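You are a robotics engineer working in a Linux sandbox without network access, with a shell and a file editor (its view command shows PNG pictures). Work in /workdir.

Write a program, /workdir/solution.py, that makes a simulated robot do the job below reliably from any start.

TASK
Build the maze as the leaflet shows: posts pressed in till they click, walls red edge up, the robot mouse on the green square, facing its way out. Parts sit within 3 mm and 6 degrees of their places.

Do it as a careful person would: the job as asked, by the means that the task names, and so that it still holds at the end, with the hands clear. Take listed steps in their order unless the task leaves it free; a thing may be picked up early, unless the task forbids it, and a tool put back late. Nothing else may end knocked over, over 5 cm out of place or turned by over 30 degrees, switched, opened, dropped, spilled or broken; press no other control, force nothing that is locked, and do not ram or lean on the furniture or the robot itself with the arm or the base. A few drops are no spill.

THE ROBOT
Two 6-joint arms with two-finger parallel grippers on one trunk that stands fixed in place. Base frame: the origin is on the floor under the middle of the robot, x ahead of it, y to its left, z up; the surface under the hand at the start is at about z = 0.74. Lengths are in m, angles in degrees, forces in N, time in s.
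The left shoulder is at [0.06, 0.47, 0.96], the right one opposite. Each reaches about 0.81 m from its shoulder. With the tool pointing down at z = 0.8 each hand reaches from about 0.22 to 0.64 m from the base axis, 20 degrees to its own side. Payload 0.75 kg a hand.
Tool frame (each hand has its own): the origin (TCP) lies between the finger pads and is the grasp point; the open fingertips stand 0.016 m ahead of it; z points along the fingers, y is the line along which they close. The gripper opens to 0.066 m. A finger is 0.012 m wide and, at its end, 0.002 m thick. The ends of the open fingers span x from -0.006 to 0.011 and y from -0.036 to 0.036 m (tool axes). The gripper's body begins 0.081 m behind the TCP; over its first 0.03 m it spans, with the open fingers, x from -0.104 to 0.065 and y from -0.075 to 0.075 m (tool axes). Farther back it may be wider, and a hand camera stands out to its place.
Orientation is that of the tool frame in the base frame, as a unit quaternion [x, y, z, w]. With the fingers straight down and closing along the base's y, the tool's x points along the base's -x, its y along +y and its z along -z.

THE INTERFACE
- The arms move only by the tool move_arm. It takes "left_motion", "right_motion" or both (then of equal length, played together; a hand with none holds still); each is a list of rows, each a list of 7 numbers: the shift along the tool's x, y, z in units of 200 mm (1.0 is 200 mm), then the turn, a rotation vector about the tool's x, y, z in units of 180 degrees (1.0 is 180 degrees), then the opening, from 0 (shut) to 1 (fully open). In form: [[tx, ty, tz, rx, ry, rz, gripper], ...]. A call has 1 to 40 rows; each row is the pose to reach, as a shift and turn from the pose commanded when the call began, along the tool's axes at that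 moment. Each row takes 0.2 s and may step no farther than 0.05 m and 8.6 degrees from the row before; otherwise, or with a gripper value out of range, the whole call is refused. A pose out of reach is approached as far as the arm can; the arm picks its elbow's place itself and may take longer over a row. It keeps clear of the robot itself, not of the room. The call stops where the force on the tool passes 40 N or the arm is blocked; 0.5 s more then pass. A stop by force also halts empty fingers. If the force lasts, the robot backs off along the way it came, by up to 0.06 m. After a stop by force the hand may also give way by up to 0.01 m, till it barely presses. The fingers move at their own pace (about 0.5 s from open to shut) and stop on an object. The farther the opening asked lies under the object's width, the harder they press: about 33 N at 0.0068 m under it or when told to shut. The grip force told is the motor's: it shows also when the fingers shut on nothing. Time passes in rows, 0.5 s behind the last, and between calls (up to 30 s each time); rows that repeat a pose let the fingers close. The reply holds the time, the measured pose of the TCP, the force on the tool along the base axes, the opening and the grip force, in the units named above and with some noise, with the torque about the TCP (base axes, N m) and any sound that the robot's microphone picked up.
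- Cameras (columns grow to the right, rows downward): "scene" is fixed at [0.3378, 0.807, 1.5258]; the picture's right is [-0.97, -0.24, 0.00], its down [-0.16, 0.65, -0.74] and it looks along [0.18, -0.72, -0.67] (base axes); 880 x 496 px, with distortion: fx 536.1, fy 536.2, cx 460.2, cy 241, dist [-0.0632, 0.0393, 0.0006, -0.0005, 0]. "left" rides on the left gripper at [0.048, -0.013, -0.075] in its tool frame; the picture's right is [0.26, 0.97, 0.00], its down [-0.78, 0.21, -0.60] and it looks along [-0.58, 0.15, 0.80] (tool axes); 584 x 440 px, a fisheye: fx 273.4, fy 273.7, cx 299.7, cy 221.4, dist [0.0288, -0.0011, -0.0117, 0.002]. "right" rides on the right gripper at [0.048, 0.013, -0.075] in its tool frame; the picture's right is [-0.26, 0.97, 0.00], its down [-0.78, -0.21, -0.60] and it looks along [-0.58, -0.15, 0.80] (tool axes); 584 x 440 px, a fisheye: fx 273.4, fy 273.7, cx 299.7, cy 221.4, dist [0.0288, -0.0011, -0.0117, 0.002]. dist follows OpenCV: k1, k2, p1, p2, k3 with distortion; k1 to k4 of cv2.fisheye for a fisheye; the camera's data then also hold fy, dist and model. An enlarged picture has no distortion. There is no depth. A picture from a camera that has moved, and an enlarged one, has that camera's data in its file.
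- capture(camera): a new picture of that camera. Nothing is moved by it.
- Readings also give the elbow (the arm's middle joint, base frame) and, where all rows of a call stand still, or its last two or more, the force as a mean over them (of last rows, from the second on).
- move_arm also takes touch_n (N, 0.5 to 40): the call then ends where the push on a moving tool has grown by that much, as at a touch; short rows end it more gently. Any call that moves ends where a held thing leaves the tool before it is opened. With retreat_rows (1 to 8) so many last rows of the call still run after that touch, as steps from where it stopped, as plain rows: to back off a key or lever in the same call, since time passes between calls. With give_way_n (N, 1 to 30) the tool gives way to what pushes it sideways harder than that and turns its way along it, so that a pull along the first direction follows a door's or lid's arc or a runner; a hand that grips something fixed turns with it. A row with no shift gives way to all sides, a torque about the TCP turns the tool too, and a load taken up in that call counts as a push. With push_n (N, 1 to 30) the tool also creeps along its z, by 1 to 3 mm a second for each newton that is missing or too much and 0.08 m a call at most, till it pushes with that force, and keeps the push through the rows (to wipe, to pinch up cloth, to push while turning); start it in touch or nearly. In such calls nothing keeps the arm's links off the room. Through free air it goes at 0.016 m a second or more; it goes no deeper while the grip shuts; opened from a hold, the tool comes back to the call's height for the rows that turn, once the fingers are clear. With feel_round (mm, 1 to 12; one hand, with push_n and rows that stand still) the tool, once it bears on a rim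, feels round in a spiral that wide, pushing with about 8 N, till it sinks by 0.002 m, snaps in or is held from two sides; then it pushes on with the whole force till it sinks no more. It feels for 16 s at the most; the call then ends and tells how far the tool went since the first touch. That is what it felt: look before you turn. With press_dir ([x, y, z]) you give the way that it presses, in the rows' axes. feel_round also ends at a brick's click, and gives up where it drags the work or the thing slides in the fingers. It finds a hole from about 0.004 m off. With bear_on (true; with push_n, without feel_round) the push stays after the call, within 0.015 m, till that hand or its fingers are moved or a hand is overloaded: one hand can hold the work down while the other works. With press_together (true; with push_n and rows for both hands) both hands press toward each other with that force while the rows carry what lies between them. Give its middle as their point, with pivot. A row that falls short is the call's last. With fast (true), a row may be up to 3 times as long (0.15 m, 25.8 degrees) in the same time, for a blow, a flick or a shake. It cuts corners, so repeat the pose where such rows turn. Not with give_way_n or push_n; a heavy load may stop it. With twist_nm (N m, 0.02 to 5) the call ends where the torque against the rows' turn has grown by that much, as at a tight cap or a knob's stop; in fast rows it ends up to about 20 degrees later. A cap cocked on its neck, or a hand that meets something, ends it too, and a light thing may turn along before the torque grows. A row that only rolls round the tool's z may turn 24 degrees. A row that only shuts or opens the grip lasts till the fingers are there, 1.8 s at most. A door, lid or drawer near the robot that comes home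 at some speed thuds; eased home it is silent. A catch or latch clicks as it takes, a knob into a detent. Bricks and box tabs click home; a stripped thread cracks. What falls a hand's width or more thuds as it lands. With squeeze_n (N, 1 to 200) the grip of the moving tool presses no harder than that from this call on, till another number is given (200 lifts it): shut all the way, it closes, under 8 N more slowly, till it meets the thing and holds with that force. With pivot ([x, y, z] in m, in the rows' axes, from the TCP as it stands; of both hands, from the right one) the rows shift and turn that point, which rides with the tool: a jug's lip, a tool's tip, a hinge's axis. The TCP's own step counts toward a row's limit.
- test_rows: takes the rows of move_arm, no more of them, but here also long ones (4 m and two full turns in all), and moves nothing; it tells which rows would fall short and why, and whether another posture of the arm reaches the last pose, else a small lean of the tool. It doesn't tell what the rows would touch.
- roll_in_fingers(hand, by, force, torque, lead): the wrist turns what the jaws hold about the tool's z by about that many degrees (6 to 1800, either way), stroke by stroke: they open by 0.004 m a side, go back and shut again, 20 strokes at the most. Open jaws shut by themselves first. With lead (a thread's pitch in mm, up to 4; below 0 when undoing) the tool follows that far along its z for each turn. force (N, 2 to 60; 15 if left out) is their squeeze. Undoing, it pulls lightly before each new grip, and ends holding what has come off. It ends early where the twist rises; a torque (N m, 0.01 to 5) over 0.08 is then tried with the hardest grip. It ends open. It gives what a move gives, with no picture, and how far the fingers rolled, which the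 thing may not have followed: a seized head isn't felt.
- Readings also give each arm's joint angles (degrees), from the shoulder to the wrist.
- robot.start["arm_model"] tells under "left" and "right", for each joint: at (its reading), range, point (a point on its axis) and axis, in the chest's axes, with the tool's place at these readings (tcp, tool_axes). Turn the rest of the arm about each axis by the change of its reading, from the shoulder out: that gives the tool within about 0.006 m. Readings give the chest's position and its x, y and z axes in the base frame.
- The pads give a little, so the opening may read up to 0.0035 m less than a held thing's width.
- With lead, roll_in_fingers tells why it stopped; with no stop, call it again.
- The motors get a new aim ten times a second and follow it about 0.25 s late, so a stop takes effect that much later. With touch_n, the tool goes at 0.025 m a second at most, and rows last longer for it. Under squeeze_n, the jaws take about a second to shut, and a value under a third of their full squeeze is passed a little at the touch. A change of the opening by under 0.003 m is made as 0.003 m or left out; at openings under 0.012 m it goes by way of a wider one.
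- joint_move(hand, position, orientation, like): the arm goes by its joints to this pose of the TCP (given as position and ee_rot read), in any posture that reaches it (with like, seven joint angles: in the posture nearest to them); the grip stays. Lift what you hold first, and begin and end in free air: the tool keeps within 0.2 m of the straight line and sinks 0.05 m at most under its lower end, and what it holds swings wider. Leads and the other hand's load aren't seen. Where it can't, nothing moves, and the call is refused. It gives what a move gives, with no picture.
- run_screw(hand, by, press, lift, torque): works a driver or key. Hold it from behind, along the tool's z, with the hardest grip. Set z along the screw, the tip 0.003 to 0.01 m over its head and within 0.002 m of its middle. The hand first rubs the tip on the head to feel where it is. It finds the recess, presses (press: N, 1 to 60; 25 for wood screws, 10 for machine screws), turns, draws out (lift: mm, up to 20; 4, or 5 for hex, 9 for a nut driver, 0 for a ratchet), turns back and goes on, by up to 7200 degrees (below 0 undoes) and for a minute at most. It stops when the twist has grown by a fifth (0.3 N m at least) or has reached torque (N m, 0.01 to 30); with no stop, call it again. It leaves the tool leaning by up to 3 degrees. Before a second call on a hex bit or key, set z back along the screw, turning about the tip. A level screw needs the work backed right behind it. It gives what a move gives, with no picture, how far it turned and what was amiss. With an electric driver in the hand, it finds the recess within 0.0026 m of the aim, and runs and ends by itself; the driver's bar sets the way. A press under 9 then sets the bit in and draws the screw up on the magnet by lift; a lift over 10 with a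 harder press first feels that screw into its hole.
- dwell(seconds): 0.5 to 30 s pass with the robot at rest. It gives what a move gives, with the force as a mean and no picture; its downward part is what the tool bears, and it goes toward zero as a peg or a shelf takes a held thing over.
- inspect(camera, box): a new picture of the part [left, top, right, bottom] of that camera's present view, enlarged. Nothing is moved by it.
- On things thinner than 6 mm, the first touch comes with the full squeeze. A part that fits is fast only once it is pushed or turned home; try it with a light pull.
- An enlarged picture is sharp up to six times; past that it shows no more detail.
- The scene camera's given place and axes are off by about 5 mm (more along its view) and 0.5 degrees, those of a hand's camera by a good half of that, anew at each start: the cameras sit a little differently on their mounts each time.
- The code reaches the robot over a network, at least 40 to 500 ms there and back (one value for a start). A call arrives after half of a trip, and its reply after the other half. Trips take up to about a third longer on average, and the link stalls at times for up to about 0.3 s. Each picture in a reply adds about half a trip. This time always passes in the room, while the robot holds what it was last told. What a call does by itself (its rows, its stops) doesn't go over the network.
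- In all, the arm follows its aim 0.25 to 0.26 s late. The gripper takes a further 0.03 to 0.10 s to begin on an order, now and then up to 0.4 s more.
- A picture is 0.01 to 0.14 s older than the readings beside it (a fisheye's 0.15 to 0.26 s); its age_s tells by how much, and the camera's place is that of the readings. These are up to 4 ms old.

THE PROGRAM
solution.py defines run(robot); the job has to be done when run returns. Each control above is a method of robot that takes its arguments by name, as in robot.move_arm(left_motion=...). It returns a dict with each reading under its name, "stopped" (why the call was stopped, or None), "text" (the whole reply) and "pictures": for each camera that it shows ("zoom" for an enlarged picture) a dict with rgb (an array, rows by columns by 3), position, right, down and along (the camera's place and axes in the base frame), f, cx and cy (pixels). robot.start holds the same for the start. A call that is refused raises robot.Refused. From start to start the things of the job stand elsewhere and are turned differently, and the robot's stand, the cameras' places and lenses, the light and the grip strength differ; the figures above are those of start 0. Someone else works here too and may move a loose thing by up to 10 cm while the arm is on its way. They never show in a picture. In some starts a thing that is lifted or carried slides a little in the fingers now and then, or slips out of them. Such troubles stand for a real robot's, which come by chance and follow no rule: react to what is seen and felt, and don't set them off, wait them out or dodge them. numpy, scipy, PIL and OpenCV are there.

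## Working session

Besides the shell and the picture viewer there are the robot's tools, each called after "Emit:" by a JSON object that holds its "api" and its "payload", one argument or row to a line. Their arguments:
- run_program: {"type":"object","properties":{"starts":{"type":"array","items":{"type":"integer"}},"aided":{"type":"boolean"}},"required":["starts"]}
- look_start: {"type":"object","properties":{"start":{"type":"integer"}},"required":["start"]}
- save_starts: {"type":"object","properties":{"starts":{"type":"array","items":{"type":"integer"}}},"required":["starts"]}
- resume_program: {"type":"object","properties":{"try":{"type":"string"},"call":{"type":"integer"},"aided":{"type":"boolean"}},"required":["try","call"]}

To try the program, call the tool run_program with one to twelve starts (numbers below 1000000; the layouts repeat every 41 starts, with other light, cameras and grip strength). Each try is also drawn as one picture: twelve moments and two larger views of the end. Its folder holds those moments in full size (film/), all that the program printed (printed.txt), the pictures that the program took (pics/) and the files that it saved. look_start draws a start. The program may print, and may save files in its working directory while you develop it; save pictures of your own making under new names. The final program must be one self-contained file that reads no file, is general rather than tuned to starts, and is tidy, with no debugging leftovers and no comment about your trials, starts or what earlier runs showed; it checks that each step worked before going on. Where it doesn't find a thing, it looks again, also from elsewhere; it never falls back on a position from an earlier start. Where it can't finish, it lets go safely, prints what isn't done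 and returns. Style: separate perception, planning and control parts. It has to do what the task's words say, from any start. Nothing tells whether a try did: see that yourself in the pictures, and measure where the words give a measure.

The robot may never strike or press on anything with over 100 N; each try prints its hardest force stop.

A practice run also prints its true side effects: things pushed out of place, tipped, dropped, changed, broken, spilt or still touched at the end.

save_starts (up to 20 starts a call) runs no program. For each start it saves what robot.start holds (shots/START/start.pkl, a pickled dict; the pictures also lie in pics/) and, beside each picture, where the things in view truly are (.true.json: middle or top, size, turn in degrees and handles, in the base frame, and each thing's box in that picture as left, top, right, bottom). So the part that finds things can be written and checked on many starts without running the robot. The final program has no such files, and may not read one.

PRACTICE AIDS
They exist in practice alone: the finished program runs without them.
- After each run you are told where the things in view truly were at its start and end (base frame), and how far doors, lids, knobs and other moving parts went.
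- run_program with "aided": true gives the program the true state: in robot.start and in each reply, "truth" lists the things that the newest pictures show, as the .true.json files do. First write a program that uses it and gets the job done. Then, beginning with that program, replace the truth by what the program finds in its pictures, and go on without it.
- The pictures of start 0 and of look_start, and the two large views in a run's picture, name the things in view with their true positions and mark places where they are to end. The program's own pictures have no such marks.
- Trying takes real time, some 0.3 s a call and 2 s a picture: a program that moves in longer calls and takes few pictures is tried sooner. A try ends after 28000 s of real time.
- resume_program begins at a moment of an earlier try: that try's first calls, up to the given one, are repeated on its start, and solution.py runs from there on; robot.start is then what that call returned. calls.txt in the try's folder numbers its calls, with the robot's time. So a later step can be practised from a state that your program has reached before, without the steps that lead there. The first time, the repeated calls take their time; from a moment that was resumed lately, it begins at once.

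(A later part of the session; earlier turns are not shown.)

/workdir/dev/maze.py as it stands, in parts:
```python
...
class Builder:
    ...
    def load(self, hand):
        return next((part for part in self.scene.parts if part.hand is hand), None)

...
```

Emit:
{"api": "run_program", "payload": {
  "starts": [6071,7090,8102,9121,10133,11151,12167,13180,14199,15216]
}}

```text
start 6071: the program ran to its end; ended at 1134 s after 697 calls; force stops 0; side effects: none; picture: runs/086_start6071/film.png
truly, at the start (base frame, m): maze wall middle [0.409, -0.309, 0.76], turned -123.0 degrees; maze wall middle [0.377, -0.2, 0.76], turned -66.0 degrees; maze wall middle [0.493, -0.262, 0.76], turned -73.0 degrees; maze wall middle [0.554, -0.338, 0.76], turned -123.0 degrees; maze wall middle [0.76, -0.287, 0.76], turned -107.0 degrees; maze wall middle [0.647, -0.291, 0.76], turned -88.0 degrees; goal beacon middle [0.645, 0.265, 0.77], turned 90.0 degrees; robot mouse middle [0.716, 0.357, 0.756], turned -88.0 degrees; maze post middle [0.455, 0.325, 0.768], turned -90.0 degrees; maze post middle [0.505, 0.325, 0.768], turned -90.0 degrees; maze post middle [0.555, 0.325, 0.768], turned -90.0 degrees; maze post middle [0.455, 0.275, 0.768], turned -90.0 degrees; maze post middle [0.505, 0.275, 0.768], turned -90.0 degrees; maze post middle [0.555, 0.275, 0.768], turned -90.0 degrees
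truly, at the end (base frame, m): maze wall middle [0.65, 0.0, 0.772], turned -1.0 degrees; maze wall middle [0.605, 0.135, 0.772], turned -90.0 degrees; maze wall middle [0.515, 0.045, 0.772], turned -91.0 degrees; maze wall middle [0.47, 0.09, 0.772], turned 0.0 degrees; maze wall middle [0.56, -0.091, 0.772], turned 180.0 degrees; maze wall middle [0.605, -0.045, 0.772], turned -91.0 degrees; goal beacon middle [0.65, -0.045, 0.77], turned -3.0 degrees; robot mouse middle [0.47, 0.135, 0.768], turned -91.0 degrees; maze post middle [0.515, 0.09, 0.768], turned -1.0 degrees; maze post middle [0.515, 0.0, 0.768], turned -91.0 degrees; maze post middle [0.515, -0.09, 0.768], turned 179.0 degrees; maze post middle [0.605, 0.0, 0.768], turned -180.0 degrees; maze post middle [0.605, 0.09, 0.768], turned 1.0 degrees; maze post middle [0.605, -0.09, 0.768], turned 2.0 degrees
The maze is built.

start 7090: the program ran to its end; ended at 1319 s after 811 calls; force stops 0; side effects: none; picture: runs/086_start7090/film.png
truly, at the start (base frame, m): maze wall middle [0.339, -0.174, 0.76], turned -85.0 degrees; maze wall middle [0.396, -0.299, 0.76], turned -73.0 degrees; maze wall middle [0.452, -0.303, 0.76], turned -115.0 degrees; maze wall middle [0.515, -0.326, 0.76], turned -106.0 degrees; maze wall middle [0.645, -0.261, 0.76], turned -87.0 degrees; maze wall middle [0.733, -0.318, 0.76], turned -110.0 degrees; goal beacon middle [0.645, 0.265, 0.77], turned 90.0 degrees; robot mouse middle [0.732, 0.262, 0.756], turned -64.0 degrees; maze post middle [0.455, 0.325, 0.768], turned -90.0 degrees; maze post middle [0.505, 0.325, 0.768], turned -90.0 degrees; maze post middle [0.555, 0.325, 0.768], turned -90.0 degrees; maze post middle [0.455, 0.275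, 0.768], turned -90.0 degrees; maze post middle [0.505, 0.275, 0.768], turned -90.0 degrees; maze post middle [0.555, 0.275, 0.768], turned -90.0 degrees
truly, at the end (base frame, m): maze wall middle [0.605, 0.135, 0.772], turned -90.0 degrees; maze wall middle [0.65, 0.0, 0.772], turned 180.0 degrees; maze wall middle [0.47, 0.091, 0.772], turned 0.0 degrees; maze wall middle [0.515, 0.045, 0.772], turned -90.0 degrees; maze wall middle [0.605, -0.045, 0.772], turned -90.0 degrees; maze wall middle [0.56, -0.09, 0.772], turned 180.0 degrees; goal beacon middle [0.65, -0.045, 0.77], turned 13.0 degrees; robot mouse middle [0.471, 0.134, 0.768], turned -90.0 degrees; maze post middle [0.515, 0.09, 0.768], turned -90.0 degrees; maze post middle [0.515, 0.0, 0.768], turned -90.0 degrees; maze post middle [0.515, -0.09, 0.768], turned 0.0 degrees; maze post middle [0.605, 0.0, 0.768], turned 180.0 degrees; maze post middle [0.605, 0.09, 0.768], turned 0.0 degrees; maze post middle [0.605, -0.09, 0.768], turned 179.0 degrees
wall from (2, 2) to (2, 3): the wall has slid in the fingers
mouse on the green square: the right hand has no free way
mouse on the green square: the right hand has no free way
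mouse on the green square: the right hand has no free way
The maze is built.

start 8102: the program ran to its end; ended at 1029 s after 706 calls; force stops 0; side effects: none; picture: runs/086_start8102/film.png
truly, at the start (base frame, m): maze wall middle [0.372, -0.284, 0.76], turned -54.0 degrees; maze wall middle [0.462, -0.276, 0.76], turned -90.0 degrees; maze wall middle [0.524, -0.324, 0.76], turned -117.0 degrees; maze wall middle [0.582, -0.337, 0.76], turned -87.0 degrees; maze wall middle [0.641, -0.261, 0.76], turned -106.0 degrees; maze wall middle [0.703, -0.301, 0.76], turned -110.0 degrees; goal beacon middle [0.645, 0.265, 0.77], turned 90.0 degrees; robot mouse middle [0.64, 0.382, 0.756], turned -82.0 degrees; maze post middle [0.455, 0.325, 0.768], turned -90.0 degrees; maze post middle [0.505, 0.325, 0.768], turned -90.0 degrees; maze post middle [0.555, 0.325, 0.768], turned -90.0 degrees; maze post middle [0.455, 0.275, 0.768], turned -90.0 degrees; maze post middle [0.505, 0.275, 0.768], turned -90.0 degrees; maze post middle [0.555, 0.275, 0.768], turned -90.0 degrees
truly, at the end (base frame, m): maze wall middle [0.65, 0.0, 0.772], turned 180.0 degrees; maze wall middle [0.47, 0.09, 0.772], turned 0.0 degrees; maze wall middle [0.605, 0.135, 0.772], turned -90.0 degrees; maze wall middle [0.605, -0.045, 0.772], turned -90.0 degrees; maze wall middle [0.515, 0.045, 0.772], turned -90.0 degrees; maze wall middle [0.56, -0.089, 0.772], turned -180.0 degrees; goal beacon middle [0.65, -0.045, 0.77], turned -1.0 degrees; robot mouse middle [0.471, 0.135, 0.768], turned -92.0 degrees; maze post middle [0.515, 0.09, 0.768], turned 3.0 degrees; maze post middle [0.515, 0.0, 0.768], turned -90.0 degrees; maze post middle [0.515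, -0.09, 0.768], turned -91.0 degrees; maze post middle [0.605, 0.0, 0.768], turned -180.0 degrees; maze post middle [0.605, 0.09, 0.768], turned 0.0 degrees; maze post middle [0.605, -0.09, 0.768], turned 179.0 degrees
wall from (0, 2) to (1, 2): the wall has slid in the fingers
The maze is built.

start 9121: the program ran to its end; ended at 1207 s after 719 calls; force stops 0; side effects: none; picture: runs/086_start9121/film.png
truly, at the start (base frame, m): maze wall middle [0.407, -0.276, 0.76], turned -107.0 degrees; maze wall middle [0.499, -0.313, 0.76], turned -99.0 degrees; maze wall middle [0.549, -0.27, 0.76], turned -97.0 degrees; maze wall middle [0.589, -0.324, 0.76], turned -93.0 degrees; maze wall middle [0.637, -0.343, 0.76], turned -79.0 degrees; maze wall middle [0.685, -0.268, 0.76], turned -94.0 degrees; goal beacon middle [0.645, 0.265, 0.77], turned 90.0 degrees; robot mouse middle [0.731, 0.302, 0.756], turned -70.0 degrees; maze post middle [0.455, 0.325, 0.768], turned -90.0 degrees; maze post middle [0.505, 0.325, 0.768], turned -90.0 degrees; maze post middle [0.555, 0.325, 0.768], turned -90.0 degrees; maze post middle [0.455, 0.275, 0.768], turned -90.0 degrees; maze post middle [0.505, 0.275, 0.768], turned -90.0 degrees; maze post middle [0.555, 0.275, 0.768], turned -90.0 degrees
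truly, at the end (base frame, m): maze wall middle [0.65, 0.0, 0.772], turned 180.0 degrees; maze wall middle [0.47, 0.09, 0.772], turned 0.0 degrees; maze wall middle [0.605, 0.135, 0.772], turned -90.0 degrees; maze wall middle [0.515, 0.045, 0.772], turned -90.0 degrees; maze wall middle [0.605, -0.045, 0.772], turned -90.0 degrees; maze wall middle [0.56, -0.09, 0.772], turned -180.0 degrees; goal beacon middle [0.65, -0.045, 0.77], turned -1.0 degrees; robot mouse middle [0.469, 0.135, 0.768], turned -90.0 degrees; maze post middle [0.515, 0.09, 0.768], turned -1.0 degrees; maze post middle [0.515, 0.0, 0.768], turned -90.0 degrees; maze post middle [0.515, -0.09, 0.768], turned -91.0 degrees; maze post middle [0.605, 0.0, 0.768], turned 178.0 degrees; maze post middle [0.605, 0.09, 0.768], turned 0.0 degrees; maze post middle [0.605, -0.09, 0.768], turned 179.0 degrees
wall from (2, 2) to (3, 2): the right arm was held up: stopped in row 2 (right hand): the held thing left the tool; the commanded pose is now the measured one
The maze is built.

start 10133: the program ran to its end; ended at 1082 s after 702 calls; force stops 0; side effects: none; picture: runs/086_start10133/film.png
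truly, at the start (base frame, m): maze wall middle [0.354, -0.186, 0.76], turned -112.0 degrees; maze wall middle [0.443, -0.275, 0.76], turned -69.0 degrees; maze wall middle [0.51, -0.263, 0.76], turned -61.0 degrees; maze wall middle [0.57, -0.292, 0.76], turned -80.0 degrees; maze wall middle [0.731, -0.244, 0.76], turned -120.0 degrees; maze wall middle [0.69, -0.343, 0.76], turned -71.0 degrees; goal beacon middle [0.645, 0.265, 0.77], turned 90.0 degrees; robot mouse middle [0.644, 0.385, 0.756], turned -103.0 degrees; maze post middle [0.455, 0.325, 0.768], turned -90.0 degrees; maze post middle [0.505, 0.325, 0.768], turned -90.0 degrees; maze post middle [0.555, 0.325, 0.768], turned -90.0 degrees; maze post middle [0.455, 0.275, 0.768], turned -90.0 degrees; maze post middle [0.505, 0.275, 0.768], turned -90.0 degrees; maze post middle [0.555, 0.275, 0.768], turned -90.0 degrees
truly, at the end (base frame, m): maze wall middle [0.47, 0.09, 0.772], turned 0.0 degrees; maze wall middle [0.65, 0.0, 0.772], turned 180.0 degrees; maze wall middle [0.515, 0.045, 0.772], turned -90.0 degrees; maze wall middle [0.606, 0.135, 0.772], turned -90.0 degrees; maze wall middle [0.605, -0.045, 0.772], turned -90.0 degrees; maze wall middle [0.56, -0.091, 0.772], turned 0.0 degrees; goal beacon middle [0.65, -0.045, 0.77], turned 4.0 degrees; robot mouse middle [0.471, 0.136, 0.768], turned -89.0 degrees; maze post middle [0.515, 0.09, 0.768], turned 0.0 degrees; maze post middle [0.515, 0.0, 0.768], turned -90.0 degrees; maze post middle [0.515, -0.09, 0.768], turned -180.0 degrees; maze post middle [0.605, 0.0, 0.768], turned 180.0 degrees; maze post middle [0.605, 0.09, 0.768], turned 0.0 degrees; maze post middle [0.605, -0.09, 0.768], turned 179.0 degrees
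The maze is built.

start 11151: the program ran to its end; ended at 2509 s after 1021 calls; force stops 0; side effects: none; picture: runs/086_start11151/film.png
truly, at the start (base frame, m): maze wall middle [0.387, -0.311, 0.76], turned -116.0 degrees; maze wall middle [0.47, -0.269, 0.76], turned -72.0 degrees; maze wall middle [0.533, -0.294, 0.76], turned -100.0 degrees; maze wall middle [0.591, -0.325, 0.76], turned -83.0 degrees; maze wall middle [0.644, -0.269, 0.76], turned -98.0 degrees; maze wall middle [0.684, -0.261, 0.76], turned -79.0 degrees; goal beacon middle [0.645, 0.265, 0.77], turned 90.0 degrees; robot mouse middle [0.742, 0.251, 0.756], turned -89.0 degrees; maze post middle [0.455, 0.325, 0.768], turned -90.0 degrees; maze post middle [0.505, 0.325, 0.768], turned -90.0 degrees; maze post middle [0.555, 0.325, 0.768], turned -90.0 degrees; maze post middle [0.455, 0.275, 0.768], turned -90.0 degrees; maze post middle [0.505, 0.275, 0.768], turned -90.0 degrees; maze post middle [0.555, 0.275, 0.768], turned -90.0 degrees
truly, at the end (base frame, m): maze wall middle [0.605, -0.045, 0.772], turned 90.0 degrees; maze wall middle [0.515, 0.045, 0.772], turned -91.0 degrees; maze wall middle [0.605, 0.135, 0.772], turned -90.0 degrees; maze wall middle [0.47, 0.089, 0.772], turned 0.0 degrees; maze wall middle [0.65, -0.001, 0.772], turned 180.0 degrees; maze wall middle [0.56, -0.089, 0.772], turned -180.0 degrees; goal beacon middle [0.65, -0.045, 0.77], turned 2.0 degrees; robot mouse middle [0.808, 0.21, 0.756], turned -26.0 degrees; maze post middle [0.515, 0.09, 0.768], turned 0.0 degrees; maze post middle [0.515, 0.0, 0.768], turned -90.0 degrees; maze post middle [0.515, -0.09, 0.768], turned -90.0 degrees; maze post middle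 [0.605, 0.0, 0.768], turned 180.0 degrees; maze post middle [0.605, 0.09, 0.768], turned -1.0 degrees; maze post middle [0.605, -0.09, 0.768], turned 179.0 degrees
mouse on the green square: the mouse is no longer there
Giving up: a mouse is nowhere to be seen
Not done: mouse on the green square

start 12167: the program ran to its end; ended at 1127 s after 794 calls; force stops 0; side effects: none; picture: runs/086_start12167/film.png
truly, at the start (base frame, m): maze wall middle [0.36, -0.219, 0.76], turned -99.0 degrees; maze wall middle [0.473, -0.334, 0.76], turned -77.0 degrees; maze wall middle [0.42, -0.3, 0.76], turned -96.0 degrees; maze wall middle [0.543, -0.346, 0.76], turned -72.0 degrees; maze wall middle [0.625, -0.325, 0.76], turned -82.0 degrees; maze wall middle [0.731, -0.325, 0.76], turned -101.0 degrees; goal beacon middle [0.645, 0.265, 0.77], turned 90.0 degrees; robot mouse middle [0.609, 0.368, 0.756], turned -104.0 degrees; maze post middle [0.455, 0.325, 0.768], turned -90.0 degrees; maze post middle [0.505, 0.325, 0.768], turned -90.0 degrees; maze post middle [0.555, 0.325, 0.768], turned -90.0 degrees; maze post middle [0.455, 0.275, 0.768], turned -90.0 degrees; maze post middle [0.505, 0.275, 0.768], turned -90.0 degrees; maze post middle [0.555, 0.275, 0.768], turned -90.0 degrees
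truly, at the end (base frame, m): maze wall middle [0.65, 0.0, 0.772], turned 180.0 degrees; maze wall middle [0.47, 0.09, 0.772], turned 0.0 degrees; maze wall middle [0.605, 0.135, 0.772], turned -90.0 degrees; maze wall middle [0.515, 0.045, 0.772], turned 90.0 degrees; maze wall middle [0.605, -0.045, 0.772], turned -91.0 degrees; maze wall middle [0.56, -0.09, 0.772], turned -180.0 degrees; goal beacon middle [0.65, -0.045, 0.77], turned -2.0 degrees; robot mouse middle [0.471, 0.134, 0.768], turned -90.0 degrees; maze post middle [0.515, 0.09, 0.768], turned -1.0 degrees; maze post middle [0.515, 0.0, 0.768], turned -91.0 degrees; maze post middle [0.515, -0.09, 0.768], turned -179.0 degrees; maze post middle [0.605, 0.0, 0.768], turned 180.0 degrees; maze post middle [0.605, 0.09, 0.768], turned 0.0 degrees; maze post middle [0.605, -0.09, 0.768], turned -91.0 degrees
post at (2, 2): the post has slid in the fingers
post at (2, 1): the post has slid in the fingers
The maze is built.

start 13180: the program ran to its end; ended at 1200 s after 719 calls; force stops 0; side effects: none; picture: runs/086_start13180/film.png
truly, at the start (base frame, m): maze wall middle [0.407, -0.276, 0.76], turned -107.0 degrees; maze wall middle [0.499, -0.313, 0.76], turned -99.0 degrees; maze wall middle [0.549, -0.27, 0.76], turned -97.0 degrees; maze wall middle [0.589, -0.324, 0.76], turned -93.0 degrees; maze wall middle [0.637, -0.343, 0.76], turned -79.0 degrees; maze wall middle [0.685, -0.268, 0.76], turned -94.0 degrees; goal beacon middle [0.645, 0.265, 0.77], turned 90.0 degrees; robot mouse middle [0.731, 0.302, 0.756], turned -70.0 degrees; maze post middle [0.455, 0.325, 0.768], turned -90.0 degrees; maze post middle [0.505, 0.325, 0.768], turned -90.0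 degrees; maze post middle [0.555, 0.325, 0.768], turned -90.0 degrees; maze post middle [0.455, 0.275, 0.768], turned -90.0 degrees; maze post middle [0.505, 0.275, 0.768], turned -90.0 degrees; maze post middle [0.555, 0.275, 0.768], turned -90.0 degrees
truly, at the end (base frame, m): maze wall middle [0.65, 0.0, 0.772], turned -180.0 degrees; maze wall middle [0.47, 0.09, 0.772], turned 0.0 degrees; maze wall middle [0.605, 0.135, 0.772], turned -90.0 degrees; maze wall middle [0.515, 0.045, 0.772], turned -90.0 degrees; maze wall middle [0.605, -0.045, 0.772], turned -90.0 degrees; maze wall middle [0.56, -0.089, 0.772], turned -180.0 degrees; goal beacon middle [0.65, -0.045, 0.77], turned 11.0 degrees; robot mouse middle [0.471, 0.135, 0.768], turned -90.0 degrees; maze post middle [0.515, 0.09, 0.768], turned 0.0 degrees; maze post middle [0.515, 0.0, 0.768], turned -90.0 degrees; maze post middle [0.515, -0.09, 0.768], turned -90.0 degrees; maze post middle [0.605, 0.0, 0.768], turned -179.0 degrees; maze post middle [0.605, 0.09, 0.768], turned 0.0 degrees; maze post middle [0.605, -0.09, 0.768], turned 179.0 degrees
The maze is built.

start 14199: the program ran to its end; ended at 1009 s after 696 calls; force stops 0; side effects: none; picture: runs/086_start14199/film.png
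truly, at the start (base frame, m): maze wall middle [0.378, -0.312, 0.76], turned -110.0 degrees; maze wall middle [0.443, -0.263, 0.76], turned -106.0 degrees; maze wall middle [0.544, -0.285, 0.76], turned -77.0 degrees; maze wall middle [0.595, -0.343, 0.76], turned -89.0 degrees; maze wall middle [0.642, -0.323, 0.76], turned -99.0 degrees; maze wall middle [0.749, -0.227, 0.76], turned -97.0 degrees; goal beacon middle [0.645, 0.265, 0.77], turned 90.0 degrees; robot mouse middle [0.689, 0.342, 0.756], turned -79.0 degrees; maze post middle [0.455, 0.325, 0.768], turned -90.0 degrees; maze post middle [0.505, 0.325, 0.768], turned -90.0 degrees; maze post middle [0.555, 0.325, 0.768], turned -90.0 degrees; maze post middle [0.455, 0.275, 0.768], turned -90.0 degrees; maze post middle [0.505, 0.275, 0.768], turned -90.0 degrees; maze post middle [0.555, 0.275, 0.768], turned -90.0 degrees
truly, at the end (base frame, m): maze wall middle [0.605, -0.045, 0.772], turned -90.0 degrees; maze wall middle [0.605, 0.135, 0.772], turned -90.0 degrees; maze wall middle [0.47, 0.09, 0.772], turned 0.0 degrees; maze wall middle [0.515, 0.045, 0.772], turned -90.0 degrees; maze wall middle [0.65, 0.0, 0.772], turned -180.0 degrees; maze wall middle [0.56, -0.09, 0.772], turned -180.0 degrees; goal beacon middle [0.65, -0.045, 0.77], turned -21.0 degrees; robot mouse middle [0.47, 0.135, 0.768], turned -91.0 degrees; maze post middle [0.515, 0.09, 0.768], turned 0.0 degrees; maze post middle [0.515, 0.0, 0.768], turned -90.0 degrees; maze post middle [0.515, -0.09, 0.768], turned -178.0 degrees; maze post middle [0.605, 0.0, 0.768], turned -180.0 degrees; maze post middle [0.605, 0.09, 0.768], turned 0.0 degrees; maze post middle [0.605, -0.09, 0.768], turned -91.0 degrees
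The maze is built.

start 15216: the program ran to its end; ended at 1272 s after 810 calls; force stops 0; side effects: none; picture: runs/086_start15216/film.png
truly, at the start (base frame, m): maze wall middle [0.341, -0.266, 0.76], turned -101.0 degrees; maze wall middle [0.452, -0.272, 0.76], turned -78.0 degrees; maze wall middle [0.544, -0.288, 0.76], turned -78.0 degrees; maze wall middle [0.493, -0.337, 0.76], turned -84.0 degrees; maze wall middle [0.601, -0.276, 0.76], turned -122.0 degrees; maze wall middle [0.754, -0.232, 0.76], turned -116.0 degrees; goal beacon middle [0.645, 0.265, 0.77], turned 90.0 degrees; robot mouse middle [0.635, 0.354, 0.756], turned -54.0 degrees; maze post middle [0.455, 0.325, 0.768], turned -90.0 degrees; maze post middle [0.505, 0.325, 0.768], turned -90.0 degrees; maze post middle [0.555, 0.325, 0.768], turned -90.0 degrees; maze post middle [0.455, 0.275, 0.768], turned -90.0 degrees; maze post middle [0.505, 0.275, 0.768], turned -90.0 degrees; maze post middle [0.555, 0.275, 0.768], turned -90.0 degrees
truly, at the end (base frame, m): maze wall middle [0.605, -0.045, 0.772], turned 90.0 degrees; maze wall middle [0.47, 0.09, 0.772], turned 0.0 degrees; maze wall middle [0.515, 0.045, 0.772], turned -90.0 degrees; maze wall middle [0.65, 0.0, 0.772], turned 180.0 degrees; maze wall middle [0.605, 0.135, 0.772], turned -90.0 degrees; maze wall middle [0.56, -0.09, 0.772], turned -180.0 degrees; goal beacon middle [0.65, -0.045, 0.77], turned -16.0 degrees; robot mouse middle [0.471, 0.134, 0.768], turned -90.0 degrees; maze post middle [0.515, 0.09, 0.768], turned 0.0 degrees; maze post middle [0.515, 0.0, 0.768], turned 1.0 degrees; maze post middle [0.515, -0.09, 0.768], turned -91.0 degrees; maze post middle [0.605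, 0.0, 0.768], turned -180.0 degrees; maze post middle [0.605, 0.09, 0.768], turned -1.0 degrees; maze post middle [0.605, -0.09, 0.768], turned 180.0 degrees
post at (3, 2): the post has slid in the fingers
The maze is built.
```

View /workdir/runs/086_start11151/film.png

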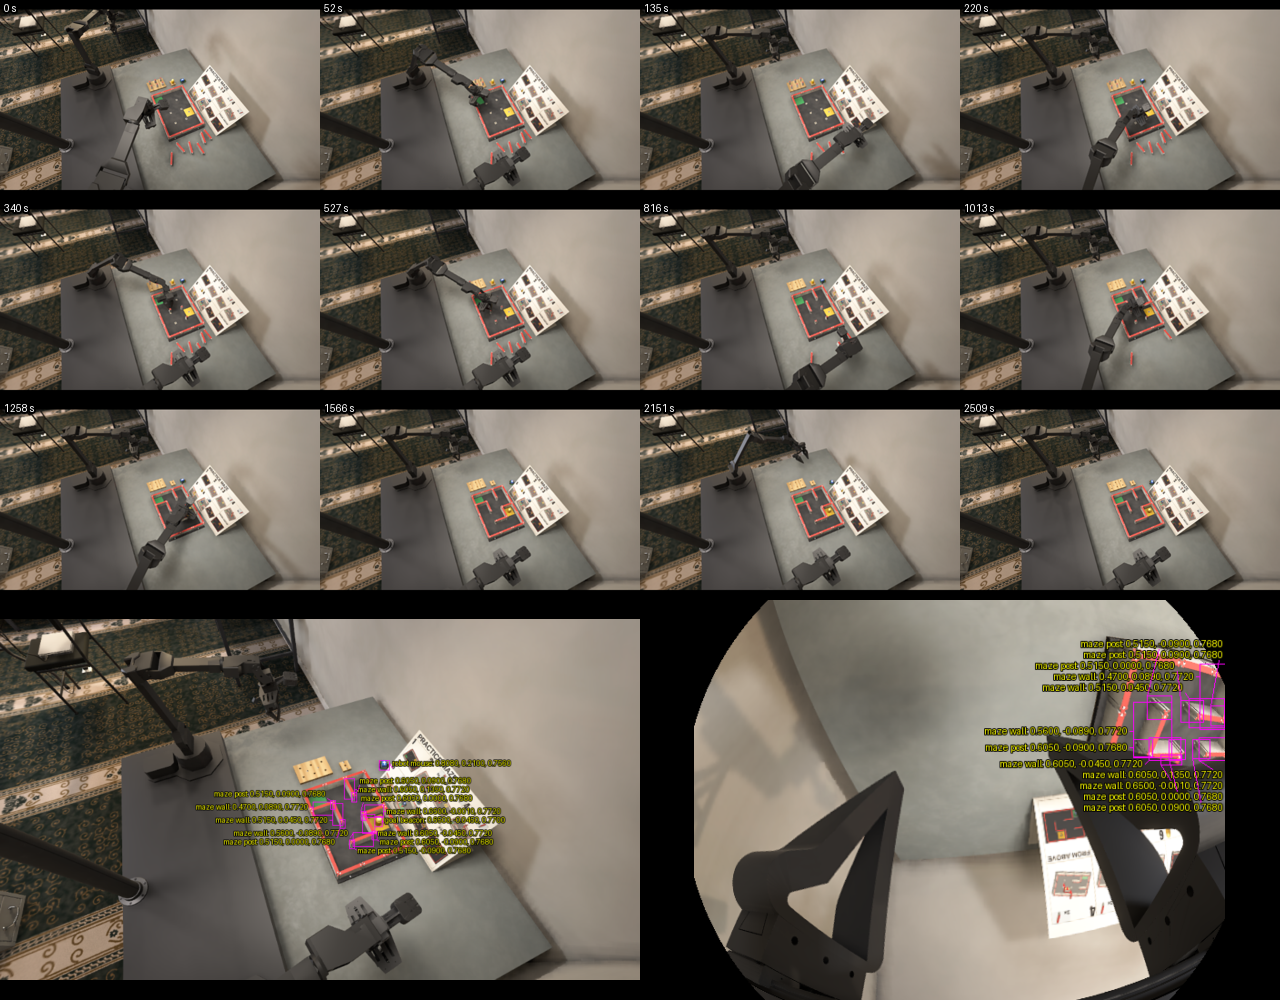

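```bash
cd /workdir && cat /tmp/cs.py; ls runs/086_start11151/pics/*.png | sed 's/.*\///' | sort -n | awk -F_ '$1>690' | tr '\n' ' '; cat src/25_finders.py
```

```text
import sys,glob,os,cv2,numpy as np
d,a,b=sys.argv[1],int(sys.argv[2]),int(sys.argv[3])
fs=sorted((int(os.path.basename(f).split('_')[0]),f) for f in glob.glob(d+'/pics/*.png'))
fs=[(n,f) for n,f in fs if a<=n<=b]
t=[]
for n,f in fs:
    im=cv2.resize(cv2.imread(f),(260,260)); cv2.putText(im,str(n),(4,18),0,0.6,(0,255,255),2); t.append(im)
while len(t)%6: t.append(t[0]*0)
cv2.imwrite('/tmp/cs.png',np.vstack([np.hstack(t[i:i+6]) for i in range(0,len(t),6)]))
693_zoom.png 695_zoom.png 716_zoom.png 720_zoom.png 730_zoom.png 732_zoom.png 734_zoom.png 745_zoom.png 748_zoom.png 760_zoom.png 762_zoom.png 764_zoom.png 766_zoom.png 770_zoom.png 776_zoom.png 779_zoom.png 781_zoom.png 783_zoom.png 785_zoom.png 787_zoom.png 789_zoom.png 791_zoom.png 793_zoom.png 795_zoom.png 797_zoom.png 800_zoom.png 802_zoom.png 804_zoom.png 806_zoom.png 808_zoom.png 810_zoom.png 812_zoom.png 814_zoom.png 816_zoom.png 818_zoom.png 821_zoom.png 823_zoom.png 825_zoom.png 829_zoom.png 831_zoom.png 835_zoom.png 839_zoom.png 841_zoom.png 843_zoom.png 848_zoom.png 852_zoom.png 854_zoom.png 858_zoom.png 860_zoom.png 862_zoom.png 864_zoom.png 866_zoom.png 871_zoom.png 873_zoom.png 875_zoom.png 877_zoom.png 879_zoom.png 881_zoom.png 883_zoom.png 885_zoom.png 888_zoom.png 890_zoom.png 893_zoom.png 895_zoom.png 899_zoom.png 901_zoom.png 903_zoom.png 905_zoom.png 907_zoom.png 909_zoom.png 911_zoom.png 913_zoom.png 916_zoom.png 918_zoom.png 920_zoom.png 922_zoom.png 924_zoom.png 926_zoom.png 930_zoom.png 932_zoom.png 936_zoom.png 938_zoom.png 941_zoom.png 945_zoom.png 949_zoom.png 951_zoom.png 953_zoom.png 957_zoom.png 961_zoom.png 965_zoom.png 967_zoom.png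 970_zoom.png 972_zoom.png 974_zoom.png 976_zoom.png 978_zoom.png 980_zoom.png 982_zoom.png 984_zoom.png 986_zoom.png 988_zoom.png 992_zoom.png 994_zoom.png 996_zoom.png 998_zoom.png 1000_zoom.png 1003_zoom.png 1005_zoom.png 1007_zoom.png 1009_zoom.png 1011_zoom.png 1013_zoom.png 1015_zoom.png 1017_zoom.png 1019_zoom.png 1021_zoom.png 1023_zoom.png 1025_zoom.png 1029_zoom.png 1034_zoom.png 1036_zoom.png 1038_zoom.png 1042_zoom.png 1044_zoom.png 1048_zoom.png 1050_zoom.png 1054_zoom.png 1058_zoom.png 1062_zoom.png 1067_zoom.png 1069_zoom.png 1071_zoom.png 1073_zoom.png 1077_zoom.png 1079_zoom.png 1081_zoom.png 1083_zoom.png 1085_zoom.png 1087_zoom.png 1089_zoom.png 1091_zoom.png 

# How far a part may be from where it is expected, as shift and turn.
RESTING = np.array([5 * MM, 5 * MM, 1.5 * MM, 0.4 * DEG, 0.4 * DEG, 6 * DEG])
HELD = np.array([4 * MM, 1 * MM, 4 * MM, 2 * DEG, 10 * DEG, 2 * DEG])
ASKEW = np.repeat([3 * MM, 3 * DEG], 3)
FLUSH = np.array([1 * MM, 1 * MM, 1 * MM, 1 * DEG, 1 * DEG, 0.5 * DEG])
TUMBLED = np.repeat([6 * MM, 10 * DEG], 3)


def fit_part(kind, view, starts, spread, solids, reach, others=()):
    """The best fit of a part from several starting poses, searching reach metres around."""
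    def model(T, eye):
        return kind.edges(apply(inv(T), eye)), placed(T, kind.solids) + solids

    eye, middle = view.eye, apply(starts[0], kind.middle)
    between = np.linspace(eye, middle, 30)
    solids = [solid for solid in solids if solid.heights(between).max(1).min() < 60 * MM]
    scale = view.lens.focal[0] / np.linalg.norm(eye - middle)
    reaches = [int(np.clip(share * reach * scale, 3, 24)) for share in (1, 0.5, 0.25, 0.1)]
    best = None
    for start in starts:
        best = better(best, fit_edges([view, *others], start, model, spread, reaches))
        if best.convinces(0.85):
            break
    return best


def refit_part(kind, view, expected, spread, solids, pinch=None):
    """Fit a part near where it is expected, and search wider while the fit is poor.

    A fit from a wider search has to be clearly better, and to lie between the fingers if they pinch it.
    """
    about = pose(apply(expected, kind.middle) if pinch is None else pinch)
    searches = [[T @ inv(about) @ expected for T in scattered(about, size * spread, count)]
                for size, count in ((0.3, 8), (1, 24), (2.5, 60))]
    axes = [axis for axis in expected[:3, :3].T if np.linalg.norm(axis * spread[:3]) > 0.7 * spread[:3].max()]
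    searches.append([pose(way * shift * axis) @ expected for shift in np.arange(5, 41, 5) * MM
                     for way in (1, -1) for axis in axes])
    best = None
    for starts in searches:
        fit = fit_part(kind, view, starts, spread, solids, 4 * MM)
        held = pinch is None or kind.hull.at(fit.pose).heights(pinch).max() < 2 * MM
        if not best or held and fit.score > best.score * (1.05 + apart(fit.pose, best.pose)[0] / (100 * MM)):
            best = fit
        if best.convinces(0.8):
            break
    return best


def held_part(kind, view, guesses):
    """The fit of a part in the tool frame: it may have slid or swung between the pads."""
    return better(*(refit_part(kind, view, guess, HELD, [], PINCH) for guess in guesses))


def flush_post(view, held):
    """Refine the pose of a post pinched across its flats.

    The pads tell its roll better than the picture does, in which it also looks a little too near.
    """
    held = rolled(held, 0.0)[0]
    fit = fit_part(POST, view.at(inv(held) @ view.pose), [np.eye(4)], FLUSH, [], 1.5 * MM)
    return pose(0.7 * MM * unit(held[:3, 3] - view.eye)) @ held @ fit.pose


def held_in_both(kind, own, side, guesses, tool, solids):
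    """The fit of a part in a hand to that hand's own view and one from the side; it may have swung far."""
    swung = [turned_about(guesses[-1], apply(tool, PINCH), angle * DEG * tool[:3, 1])
             for angle in (6, -6, 12, -12, 20, -20)]
    best = None
    for poses in (guesses, swung):
        starts = [T for guess in poses for T in scattered(guess, 0.5 * ASKEW, 6)]
        fit = fit_part(kind, side, starts, ASKEW, solids, 7 * MM, [own])
        fit = fit_part(kind, side, scattered(fit.pose, 0.2 * ASKEW, 4), ASKEW, solids, 3 * MM, [own])
        best = better(best, fit)
        if best.convinces(0.65):
            break
    return best


def rolled(held, width):
    """The poses of a post in the tool frame if it has rolled till it is so wide between the pads."""
    flat = wrap(np.arctan2(held[1, 1], held[1, 0]), 90 * DEG)
    turn = max(np.arcsin(min(width / (19.8 * MM), 1)) - 45 * DEG, 0)
    return [held @ upright((0, 0, 0), flat + way * turn) for way in (1, -1)]


def standing_parts(kind, count, view, centre, solids):
    """Poses of upright parts of a kind around the centre that the solids do not account for."""
    yaws = np.arange(0, 360 // len(kind.twins), 5 if kind is WALL else 15) * DEG
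    mark = kind.pattern[0][1].mean(0)
    centre = np.r_[centre[:2], 0.0 if kind.pegged else TABLE]
    pattern = [(colour, points - mark * [1, 1, 0]) for colour, points in kind.pattern]
    poses, failures = [], 0
    for match in colour_matches(view, centre, 0.25, 1.5 * MM, pattern, yaws):
        spot = apply(match, mark[2] * EZ)
        behind = spot + 12 * MM * unit(spot - view.eye)
        if view.covered(behind[None], solids)[0] or distances(spot[None], solids, 10 * MM)[0] < 5 * MM:
            continue
        turns = [0] if kind is WALL else yaws
        starts = [T @ upright((0, 0, 0), turn) @ pose(-mark * [1, 1, 0])
                  for T in scattered(match, RESTING * [1, 1, 0, 0, 0, 0], max(24 // len(turns), 5)) for turn in turns]
        fit = fit_part(kind, view, starts, RESTING, solids, 5 * MM)
        fit = fit_part(kind, view, scattered(fit.pose, 0.3 * RESTING, 4), RESTING, solids, 3 * MM)
        keep('spot', (kind.name, fit.pose, fit.agree, fit.seen, shows(view, kind.pattern, fit.pose)))  # dbg
        if fit.convinces(0.72, 55) and shows(view, kind.pattern, fit.pose) > 0.25:
            poses.append(upright(np.r_[fit.pose[:2, 3], centre[2]], yaw_of(fit.pose)))
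            solids = solids + placed(poses[-1], kind.solids)
            trace('  spot', kind.name, fit.pose[:3, 3] / MM, yaw_of(fit.pose) / DEG, fit.agree, fit.seen)  # dbg
        else:
            failures += 1
        if failures > 4 or len(poses) == count:
            break
    return poses


class Outlines:
    """A kind's edges as they look from every side, for finding a part that lies anyhow.

    They are matched against small maps of the picture, one for each direction of an edge.
    """

    CELL, SIZE, MARGIN, WAYS, SAMPLES = 2 * MM, 96, 24, 8, 48
    FULL, UNKNOWN = 5, 2

    def __init__(self, kind):
        self.kind, turns, cells, weights = kind, [], [], []
        sector = 2 * np.pi / len(kind.twins)
        for up in np.arange(-84, 90, 12) * DEG:
            for around in np.linspace(0, sector, 1 + int(sector * np.cos(up) / (12 * DEG)), endpoint=False):
                axes = facing(-np.r_[np.cos(up) * np.cos(around), np.cos(up) * np.sin(around), np.sin(up)])
                places, angles, length = self._sketch(axes)
                for spin in np.arange(0, 360, 10) * DEG:
                    x, y = (np.round(places @ rot(spin * EZ)[:2, :2].T / self.CELL).astype(int) + self.MARGIN).T
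                    way = np.round((angles + spin) / np.pi * self.WAYS).astype(int) % self.WAYS
                    turns.append(rot(spin * EZ) @ axes.T)
                    cells.append((way * self.SIZE + y) * self.SIZE + x)
                    weights.append(length ** 0.3)
        self.turns, self.cells, self.weights = np.array(turns), np.array(cells), np.array(weights)

    def _sketch(self, axes, distance=0.26):
        """Evenly spread samples of the edges seen along the axes' z, and how long those edges are."""
        eye = self.kind.middle - distance * axes[:, 2]
        edges = self.kind.edges(eye)
        edges = moved(inv(pose(eye, axes)), edges[~hidden(edges[:, :3], eye, self.kind.solids)])
        edges = edges[np.abs(edges[:, 5]) < 0.93]
        places, angles = distance * edges[:, :2] / edges[:, 2:3], np.arctan2(edges[:, 4], edges[:, 3])
        keys = np.round(np.c_[places / (4 * MM), angles % np.pi / (45 * DEG)])
        index = np.sort(np.unique(keys, axis=0, return_index=True)[1])
        chosen = index[np.linspace(0, len(index) - 1, self.SAMPLES).astype(int)]
        return places[chosen], angles[chosen], len(index)

    def _maps(self, view, tile, solids):
        """How well the picture, laid on the tile, shows an edge of each direction near each cell."""
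        offsets = (np.arange(3 * self.SIZE) - 1 - 1.5 * self.SIZE) * self.CELL / 3
        points = apply(tile, np.stack(np.meshgrid(offsets, offsets, [0.0]), -1).reshape(-1, 3))
        uv, inside = view.pixels(points)
        image = cv2.GaussianBlur(view.sample(uv.reshape(len(offsets), -1, 2)), (0, 0), 0.7)
        gx, gy = (cv2.Sobel(image, -1, *order, scale=0.25) for order in ((1, 0), (0, 1)))
        behind = points.reshape(len(offsets), -1, 3)[1::3, 1::3].reshape(-1, 3)
        behind = behind + 0.4 * (behind - view.eye)
        known = view.covered(behind, solids).reshape(self.SIZE, -1) | ~inside.reshape(len(offsets), -1)[1::3, 1::3]
        known = cv2.dilate(known.astype(np.uint8), np.ones((3, 3)))
        fresh = cv2.resize(1 - known, image.shape[:2], interpolation=cv2.INTER_NEAREST)
        strength, maps = np.sqrt((gx ** 2 + gy ** 2).sum(2)) + 1e-3, []
        for angle in np.arange(self.WAYS) * np.pi / self.WAYS:
            across = np.linalg.norm(gy * np.cos(angle) - gx * np.sin(angle), axis=2)
            answer = fresh * np.tanh(np.maximum(across - 4, 0) / 20) * (across / strength) ** 8
            answer = np.round(self.FULL * cv2.dilate(answer, np.ones((7, 7)))[1::3, 1::3])
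            maps.append(np.maximum(answer, self.UNKNOWN * known))
        return np.array(maps, np.uint8)

    def matches(self, view, point, solids):
        """The best poses of a part near the point, with their scores."""
        tile = pose(point, facing(point - view.eye))
        maps, span = self._maps(view, tile, solids), self.SIZE - 2 * self.MARGIN
        if (maps > self.UNKNOWN).any(0).sum() < 150:
            return []
        windows = np.lib.stride_tricks.sliding_window_view(np.append(maps, maps[0]), span * self.SIZE)
        sums = np.array([windows[cells].sum(0, np.uint8).reshape(span, -1)[:, :span] for cells in self.cells])
        sums = sums.reshape(len(sums), -1)
        scores = (sums.max(1) / self.SAMPLES - self.UNKNOWN) * self.weights
        result = []
        for n in scores.argsort()[::-1][:60]:
            y, x = (np.array(divmod(sums[n].argmax(), span)) - span / 2) * self.CELL
            result.append((scores[n], tile @ pose((x, y, 0), self.turns[n]) @ pose(-self.kind.middle)))
        return result


outlines = functools.lru_cache(maxsize=None)(Outlines)


def on_board(T):
    return (np.abs(T[:2, 3]) < [141 * MM, 186 * MM]).all()


def floor_under(points, solids):
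    """The height of the table, the racks or the maze floor at the points."""
    return np.where(distances(points * [1, 1, 0] - 3 * MM * EZ, solids, 1 * MM) < 0, 0.0, TABLE)


def grounded(kind, T, eye, solids):
    """The pose moved along the line of sight until the part touches the floor or sits in a hole."""
    points, ray = apply(T, kind.points), apply(T, kind.middle) - eye
    height = points[:, 2].min() - floor_under(points.mean(0, keepdims=True), solids)[0]
    if kind.pegged and tilt_of(T) < 10 * DEG:
        height = T[2, 3]
    return pose(-ray * height / ray[2]) @ T


def levelled(kind, T):
    """The pose with its most level side made quite level."""
    normal = max((T @ kind.twins)[:, :3, :3].transpose(0, 2, 1).reshape(-1, 3), key=lambda axis: abs(axis[2]))
    lean = np.cross(normal * np.sign(normal[2]), EZ)
    return turned_about(T, apply(T, kind.middle), unit(lean) * np.arcsin(np.linalg.norm(lean)))


def colour_evidence(kind, view, T, solids):
    """Above zero where the view shows the part's colour as it should, below where it does not."""
    colour, points = kind.pattern[0]
    rise = unit(apply(inv(T), view.eye) - points.mean(0))[2]
    points = apply(T, points)
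    uv, inside = view.pixels(points)
    inside &= ~view.covered(points, solids)
    if rise < kind.glimpse or inside.mean() < 0.3:
        return 0.0
    return tint(view.sample(uv[None, inside]), colour).mean() - 0.2


def fallen_parts(kind, view, centre, solids):
    """Fits of what may be a part that lies anyhow around the centre."""
    eye, standing = view.eye, [solid for solid in solids if solid.high[2] > 1 * MM]
    offsets = range(-160, 161, 80)
    tiles = np.array([(x, y, 5) for x in offsets for y in offsets]) * MM + centre * [1, 1, 0]
    tiles = tiles[view.pixels(tiles)[1] & (np.linalg.norm(tiles - eye, axis=1) < 1.7 * eye[2])]
    matches = [match for tile in tiles for match in outlines(kind).matches(view, tile, standing)]
    starts = []
    for _, T in sorted(matches, key=lambda match: -match[0]):
        T = grounded(kind, T, eye, solids)
        near = [other for other in starts if kind.between(T, other) < 15 * MM]
        fresh = all(apart(kind.like(T, other), other)[1] > 20 * DEG for other in near)
        if fresh and len(starts) < 40 and len(near) < 14:
            starts.append(T)
    starts += [grounded(kind, levelled(kind, T), eye, solids) for T in starts]
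    fits = ranked(fit_part(kind, view, [T], TUMBLED, solids, 7 * MM) for T in starts)[:14]
    return [fit_part(kind, view, scattered(fit.pose, 0.4 * TUMBLED, 8), TUMBLED, solids, 4 * MM) for fit in fits]


def credible(kind, fit, views, solids, share):
    """Whether a fit is good, shows no wrong colour and rests on something without sinking in."""
    points, doubt = np.vstack([kind.middle, kind.points]), 4 * MM / len(views)
    gaps = distances(apply(fit.pose, points), solids, 20 * MM)
    depths = -gaps[(points[:, 2] > -1 * MM) | (tilt_of(fit.pose) > 15 * DEG)]
    buried = (depths[0] > 1.5 * MM or depths.max() > 2 * MM + 2 * doubt
              or (depths > 1.5 * MM + doubt).mean() > 0.08)
    evidence = sum(colour_evidence(kind, view, fit.pose, solids) for view in views)
    return (fit.convinces(share - 0.12 * bool(kind.contours), 40) and evidence > -0.12
            and not buried and gaps.min() < 3 * doubt)


def suspects(kind, view, centre, solids):
    """The two likeliest poses of a part that was lost near the centre."""
    poses = standing_parts(kind, 1, view, centre, solids)
    for fit in ranked(fallen_parts(kind, view, centre, solids)):
        if credible(kind, fit, [view], solids, 0.64) and all(kind.between(fit.pose, T) > 25 * MM for T in poses):
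            poses.append(fit.pose)
    return poses[:2]


def pin_down(kind, views, T, solids):
    """The fit of a part near T to views from several sides, and how sure it is which end is up."""
    def fitted(starts, spread):
        fit = fit_part(kind, views[-1], starts, spread, solids, 7 * MM, views[:-1])
        return fit_part(kind, views[-1], scattered(fit.pose, 0.3 * spread, 8), spread, solids, 3 * MM, views[:-1])

    def either_end(T):
        flat = grounded(kind, levelled(kind, T), eye, solids)
        resting = fitted(scattered(flat, RESTING * [0.6, 0.6, 0, 0, 0, 1], 8), RESTING * [1, 1, 0.3, 1, 1, 1])
        leaning = fitted([T], TUMBLED)
        return resting if resting.score > 0.8 * leaning.score else leaning

    eye = views[0].eye
    ray = unit(apply(T, kind.middle) - eye)
    guesses = [T, grounded(kind, levelled(kind, T), eye, solids)]
    fit = fitted([pose(shift * MM * ray) @ guess for shift in (0, -6, 6, -12, 12, -20) for guess in guesses], TUMBLED)
    if not fit.convinces(0.75):
        fit = better(fit, fitted(scattered(fit.pose, TUMBLED, 30), TUMBLED))
    fits = [either_end(fit.pose), either_end(fit.pose @ pose(HEIGHT * EZ, rot(np.pi * EX)))]
    scores = [fit.share + sum(colour_evidence(kind, view, fit.pose, solids) for view in views) for fit in fits]
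    return fits[np.argmax(scores)], np.ptp(scores)


class Part:
    """One part of the kit, as last seen; certain once it has been seen there from two sides."""

    def __init__(self, kind):
        self.kind, self.pose, self.missing, self.certain = kind, None, True, False
        self.hand, self.held, self.width = None, None, 0.0
        self.clicked, self.jostled, self.misgrasps = False, False, []

    def solids(self):
        if self.missing:
            return []
        return placed(self.hand.tool @ self.held if self.hand else self.pose, self.kind.solids)

    def lose(self):
        if self.hand:
            self.pose = self.hand.tool @ self.held
        self.hand, self.missing = None, True


class Scene:
    """What is known of the table."""

    def __init__(self):
        self.parts = [Part(kind) for kind in KINDS for _ in range(kind.count)]
        leaflet = [(x + 0.45 * z, y, z) for x in (0.18, 0.3) for y in (-0.19, 0.19) for z in (TABLE, 0.26)]
        self.fixtures = RIM_SOLIDS + [box((-900, 900), (-900, 900), (-100, -12)),
                                      box((-150, 150), (-205, 205), (-12, 0)), Solid(leaflet)]

    def solids(self, without=None):
        return self.fixtures + [solid for part in self.parts if part is not without for solid in part.solids()]

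    def missing(self):
        return [part for part in self.parts if part.missing]

    def enter(self, part, T):
        """Note where a part is; one that stands on its peg off the board stands in a rack."""
        if part.kind.pegged and tilt_of(T) < 5 * DEG and not on_board(T):
            self.fixtures.append(box((-28, 28), (-28, 28), (-12, 0)).at(upright(T[:3, 3] * [1, 1, 0], yaw_of(T))))
        part.pose, part.missing = T, False

    def discover(self, view, centre):
        """Take in the parts not seen before that stand in the view."""
        for kind in KINDS:
            unseen = [part for part in self.parts if part.kind is kind and part.pose is None]
            poses = standing_parts(kind, len(unseen), view, centre, self.solids()) if unseen else []
            for part, T in zip(unseen, poses):
                self.enter(part, T)

    def recheck(self, view, parts):
        """Lose those of the parts that the view shows to be gone."""
        for part in parts:
            if not part.missing and not part.hand and view.pixels(part.pose[None, :3, 3])[1][0]:
                starts = scattered(part.pose, 0.5 * RESTING, 8)
                fit = fit_part(part.kind, view, starts, RESTING, self.solids(part), 4 * MM)
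                trace('  recheck', part.kind.name, fit.agree, fit.seen)  # dbg
                if fit.seen > 60 and fit.share < 0.45:
                    part.lose()
```

```bash
cd /workdir && python3 /tmp/cs.py runs/086_start11151 745 800 && sed -n 680,720p runs/086_start11151/calls.txt | tr '\n' ';'; grep -h '"leaflet"' -A12 shots/*/pics/*scene.true.json 2>/dev/null | head -30; python3 - <<'EOF'
import json,glob
for f in sorted(glob.glob('/workdir/shots/*/pics/*.true.json')+glob.glob('/workdir/shots/*/*.true.json')):
    t=json.load(open(f))
    t=t if isinstance(t,list) else next(v for v in t.values() if isinstance(v,list))
    for o in t:
        if 'leaflet' in o['name']: print(f.split('/')[3],o)
EOF
```

```text
680 1238.9 s move_arm;681 1240.5 s move_arm;682 1242.5 s move_arm;683 1244.0 s move_arm;684 1248.5 s move_arm;685 1249.7 s joint_move;686 1250.1 s inspect;687 1257.7 s move_arm;688 1258.1 s inspect;689 1259.7 s move_arm;690 1260.8 s move_arm;691 1262.0 s move_arm;692 1263.1 s move_arm;693 1264.2 s move_arm;694 1265.4 s move_arm;695 1266.5 s move_arm;696 1267.6 s move_arm;697 1270.0 s move_arm;698 1271.3 s move_arm;699 1273.5 s move_arm;700 1273.9 s inspect;701 1278.4 s move_arm;702 1278.8 s inspect;703 1282.0 s move_arm;704 1282.5 s inspect;705 1288.7 s move_arm;706 1289.1 s inspect;707 1298.8 s move_arm;708 1300.0 s joint_move;709 1305.3 s move_arm;710 1305.8 s inspect;711 1309.4 s dwell;712 1310.8 s move_arm;713 1312.1 s move_arm;714 1313.6 s move_arm;715 1316.3 s move_arm;716 1316.8 s inspect;717 1327.8 s move_arm;718 1328.4 s inspect;719 1334.6 s move_arm;720 1335.0 s inspect;{"time_s": 0.0, "things": [{"name": "maze wall", "centre": [0.337, -0.291, 0.76], "size": [0.082, 0.012, 0.04], "yaw": -88.0, "tilt": 0, "foot_top_z": [0.74, 0.78], "box": [536, 174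, 551, 209]}, {"name": "maze wall", "centre": [0.408, -0.26, 0.76], "size": [0.082, 0.012, 0.04], "yaw": -99.0, "tilt": 0, "foot_top_z": [0.74, 0.78], "box": [506, 175, 521, 198]}, {"name": "maze wall", "centre": [0.524, -0.337, 0.76], "size": [0.082, 0.012, 0.04], "yaw": -69.0, "tilt": 0, "foot_top_z": [0.74, 0.78], "box": [473, 142, 478, 176]}, {"name": "maze wall", "centre": [0.579, -0.342, 0.76], "size": [0.082, 0.012, 0.04], "yaw": -106.0, "tilt": 0, "foot_top_z": [0.74, 0.78], "box": [444, 137, 466, 161]}, {"name": "maze wall", "centre": [0.647, -0.278, 0.76], "size": [0.082, 0.012, 0.04], "yaw": -94.0, "tilt": 0, "foot_top_z": [0.74, 0.78], "box": [410, 145, 429, 178]}, {"name": "maze wall", "centre": [0.685, -0.261, 0.76], "size": [0.082, 0.012, 0.04], "yaw": -83.0, "tilt": 0, "foot_top_z": [0.74, 0.78], "box": [395, 145, 411, 176]}, {"name": "goal beacon", "centre": [0.645, 0.265, 0.77], "size": [0.024, 0.024, 0.055], "yaw": 90.0, "tilt": 0, "foot_top_z": [0.743, 0.798], "box": [289, 336, 306, 357]}, {"name": "robot mouse", "centre": [0.731, 0.248, 0.756], "size": [0.041, 0.053, 0.032], "yaw": -38.0, "tilt": 0, "foot_top_z": [0.74, 0.772], "box": [253, 314, 283, 342]}, {"name": "maze post", "centre": [0.455, 0.325, 0.768], "size": [0.014, 0.014, 0.049], "yaw": -90.0, "tilt": 0, "foot_top_z": [0.743, 0.792], "box": [367, 406, 381, 425]}, {"name": "maze post", "centre": [0.505, 0.325, 0.768], "size": [0.014, 0.014, 0.049], "yaw": -90.0, "tilt": 0, "foot_top_z": [0.743, 0.792], "box": [340, 395, 356, 414]}, {"name": "maze post", "centre": [0.555, 0.325, 0.768], "size": [0.014, 0.014, 0.049], "yaw": -90.0, "tilt": 0, "foot_top_z": [0.743, 0.792], "box": [313, 384, 330, 404]}, {"name": "maze post", "centre": [0.455, 0.275, 0.768], "size": [0.014, 0.014, 0.049], "yaw":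 -90.0, "tilt": 0, "foot_top_z": [0.743, 0.792], "box": [381, 379, 395, 398]}, {"name": "maze post", "centre": [0.505, 0.275, 0.768], "size": [0.014, 0.014, 0.049], "yaw": -90.0, "tilt": 0, "foot_top_z": [0.743, 0.792], "box": [355, 369, 369, 388]}, {"name": "maze post", "centre": [0.555, 0.275, 0.768], "size": [0.014, 0.014, 0.049], "yaw": -90.0, "tilt": 0, "foot_top_z": [0.743, 0.792], "box": [329, 359, 345, 378]}, {"name": "leaflet", "centre": [0.823, -0.111, 0.873], "size": [0.42, 0.193, 0.265], "yaw": -91.0, "tilt": 0, "foot_top_z": [0.74, 1.005], "box": [203, 43, 400, 273]}]}
48 {'name': 'leaflet', 'centre': [0.823, -0.111, 0.873], 'size': [0.42, 0.193, 0.265], 'yaw': -91.0, 'tilt': 0, 'foot_top_z': [0.74, 1.005], 'box': [64, 234, 189, 426]}
48 {'name': 'leaflet', 'centre': [0.823, -0.111, 0.873], 'size': [0.42, 0.193, 0.265], 'yaw': -91.0, 'tilt': 0, 'foot_top_z': [0.74, 1.005], 'box': [238, 277, 527, 463]}
48 {'name': 'leaflet', 'centre': [0.823, -0.111, 0.873], 'size': [0.42, 0.193, 0.265], 'yaw': -91.0, 'tilt': 0, 'foot_top_z': [0.74, 1.005], 'box': [203, 43, 400, 273]}
```

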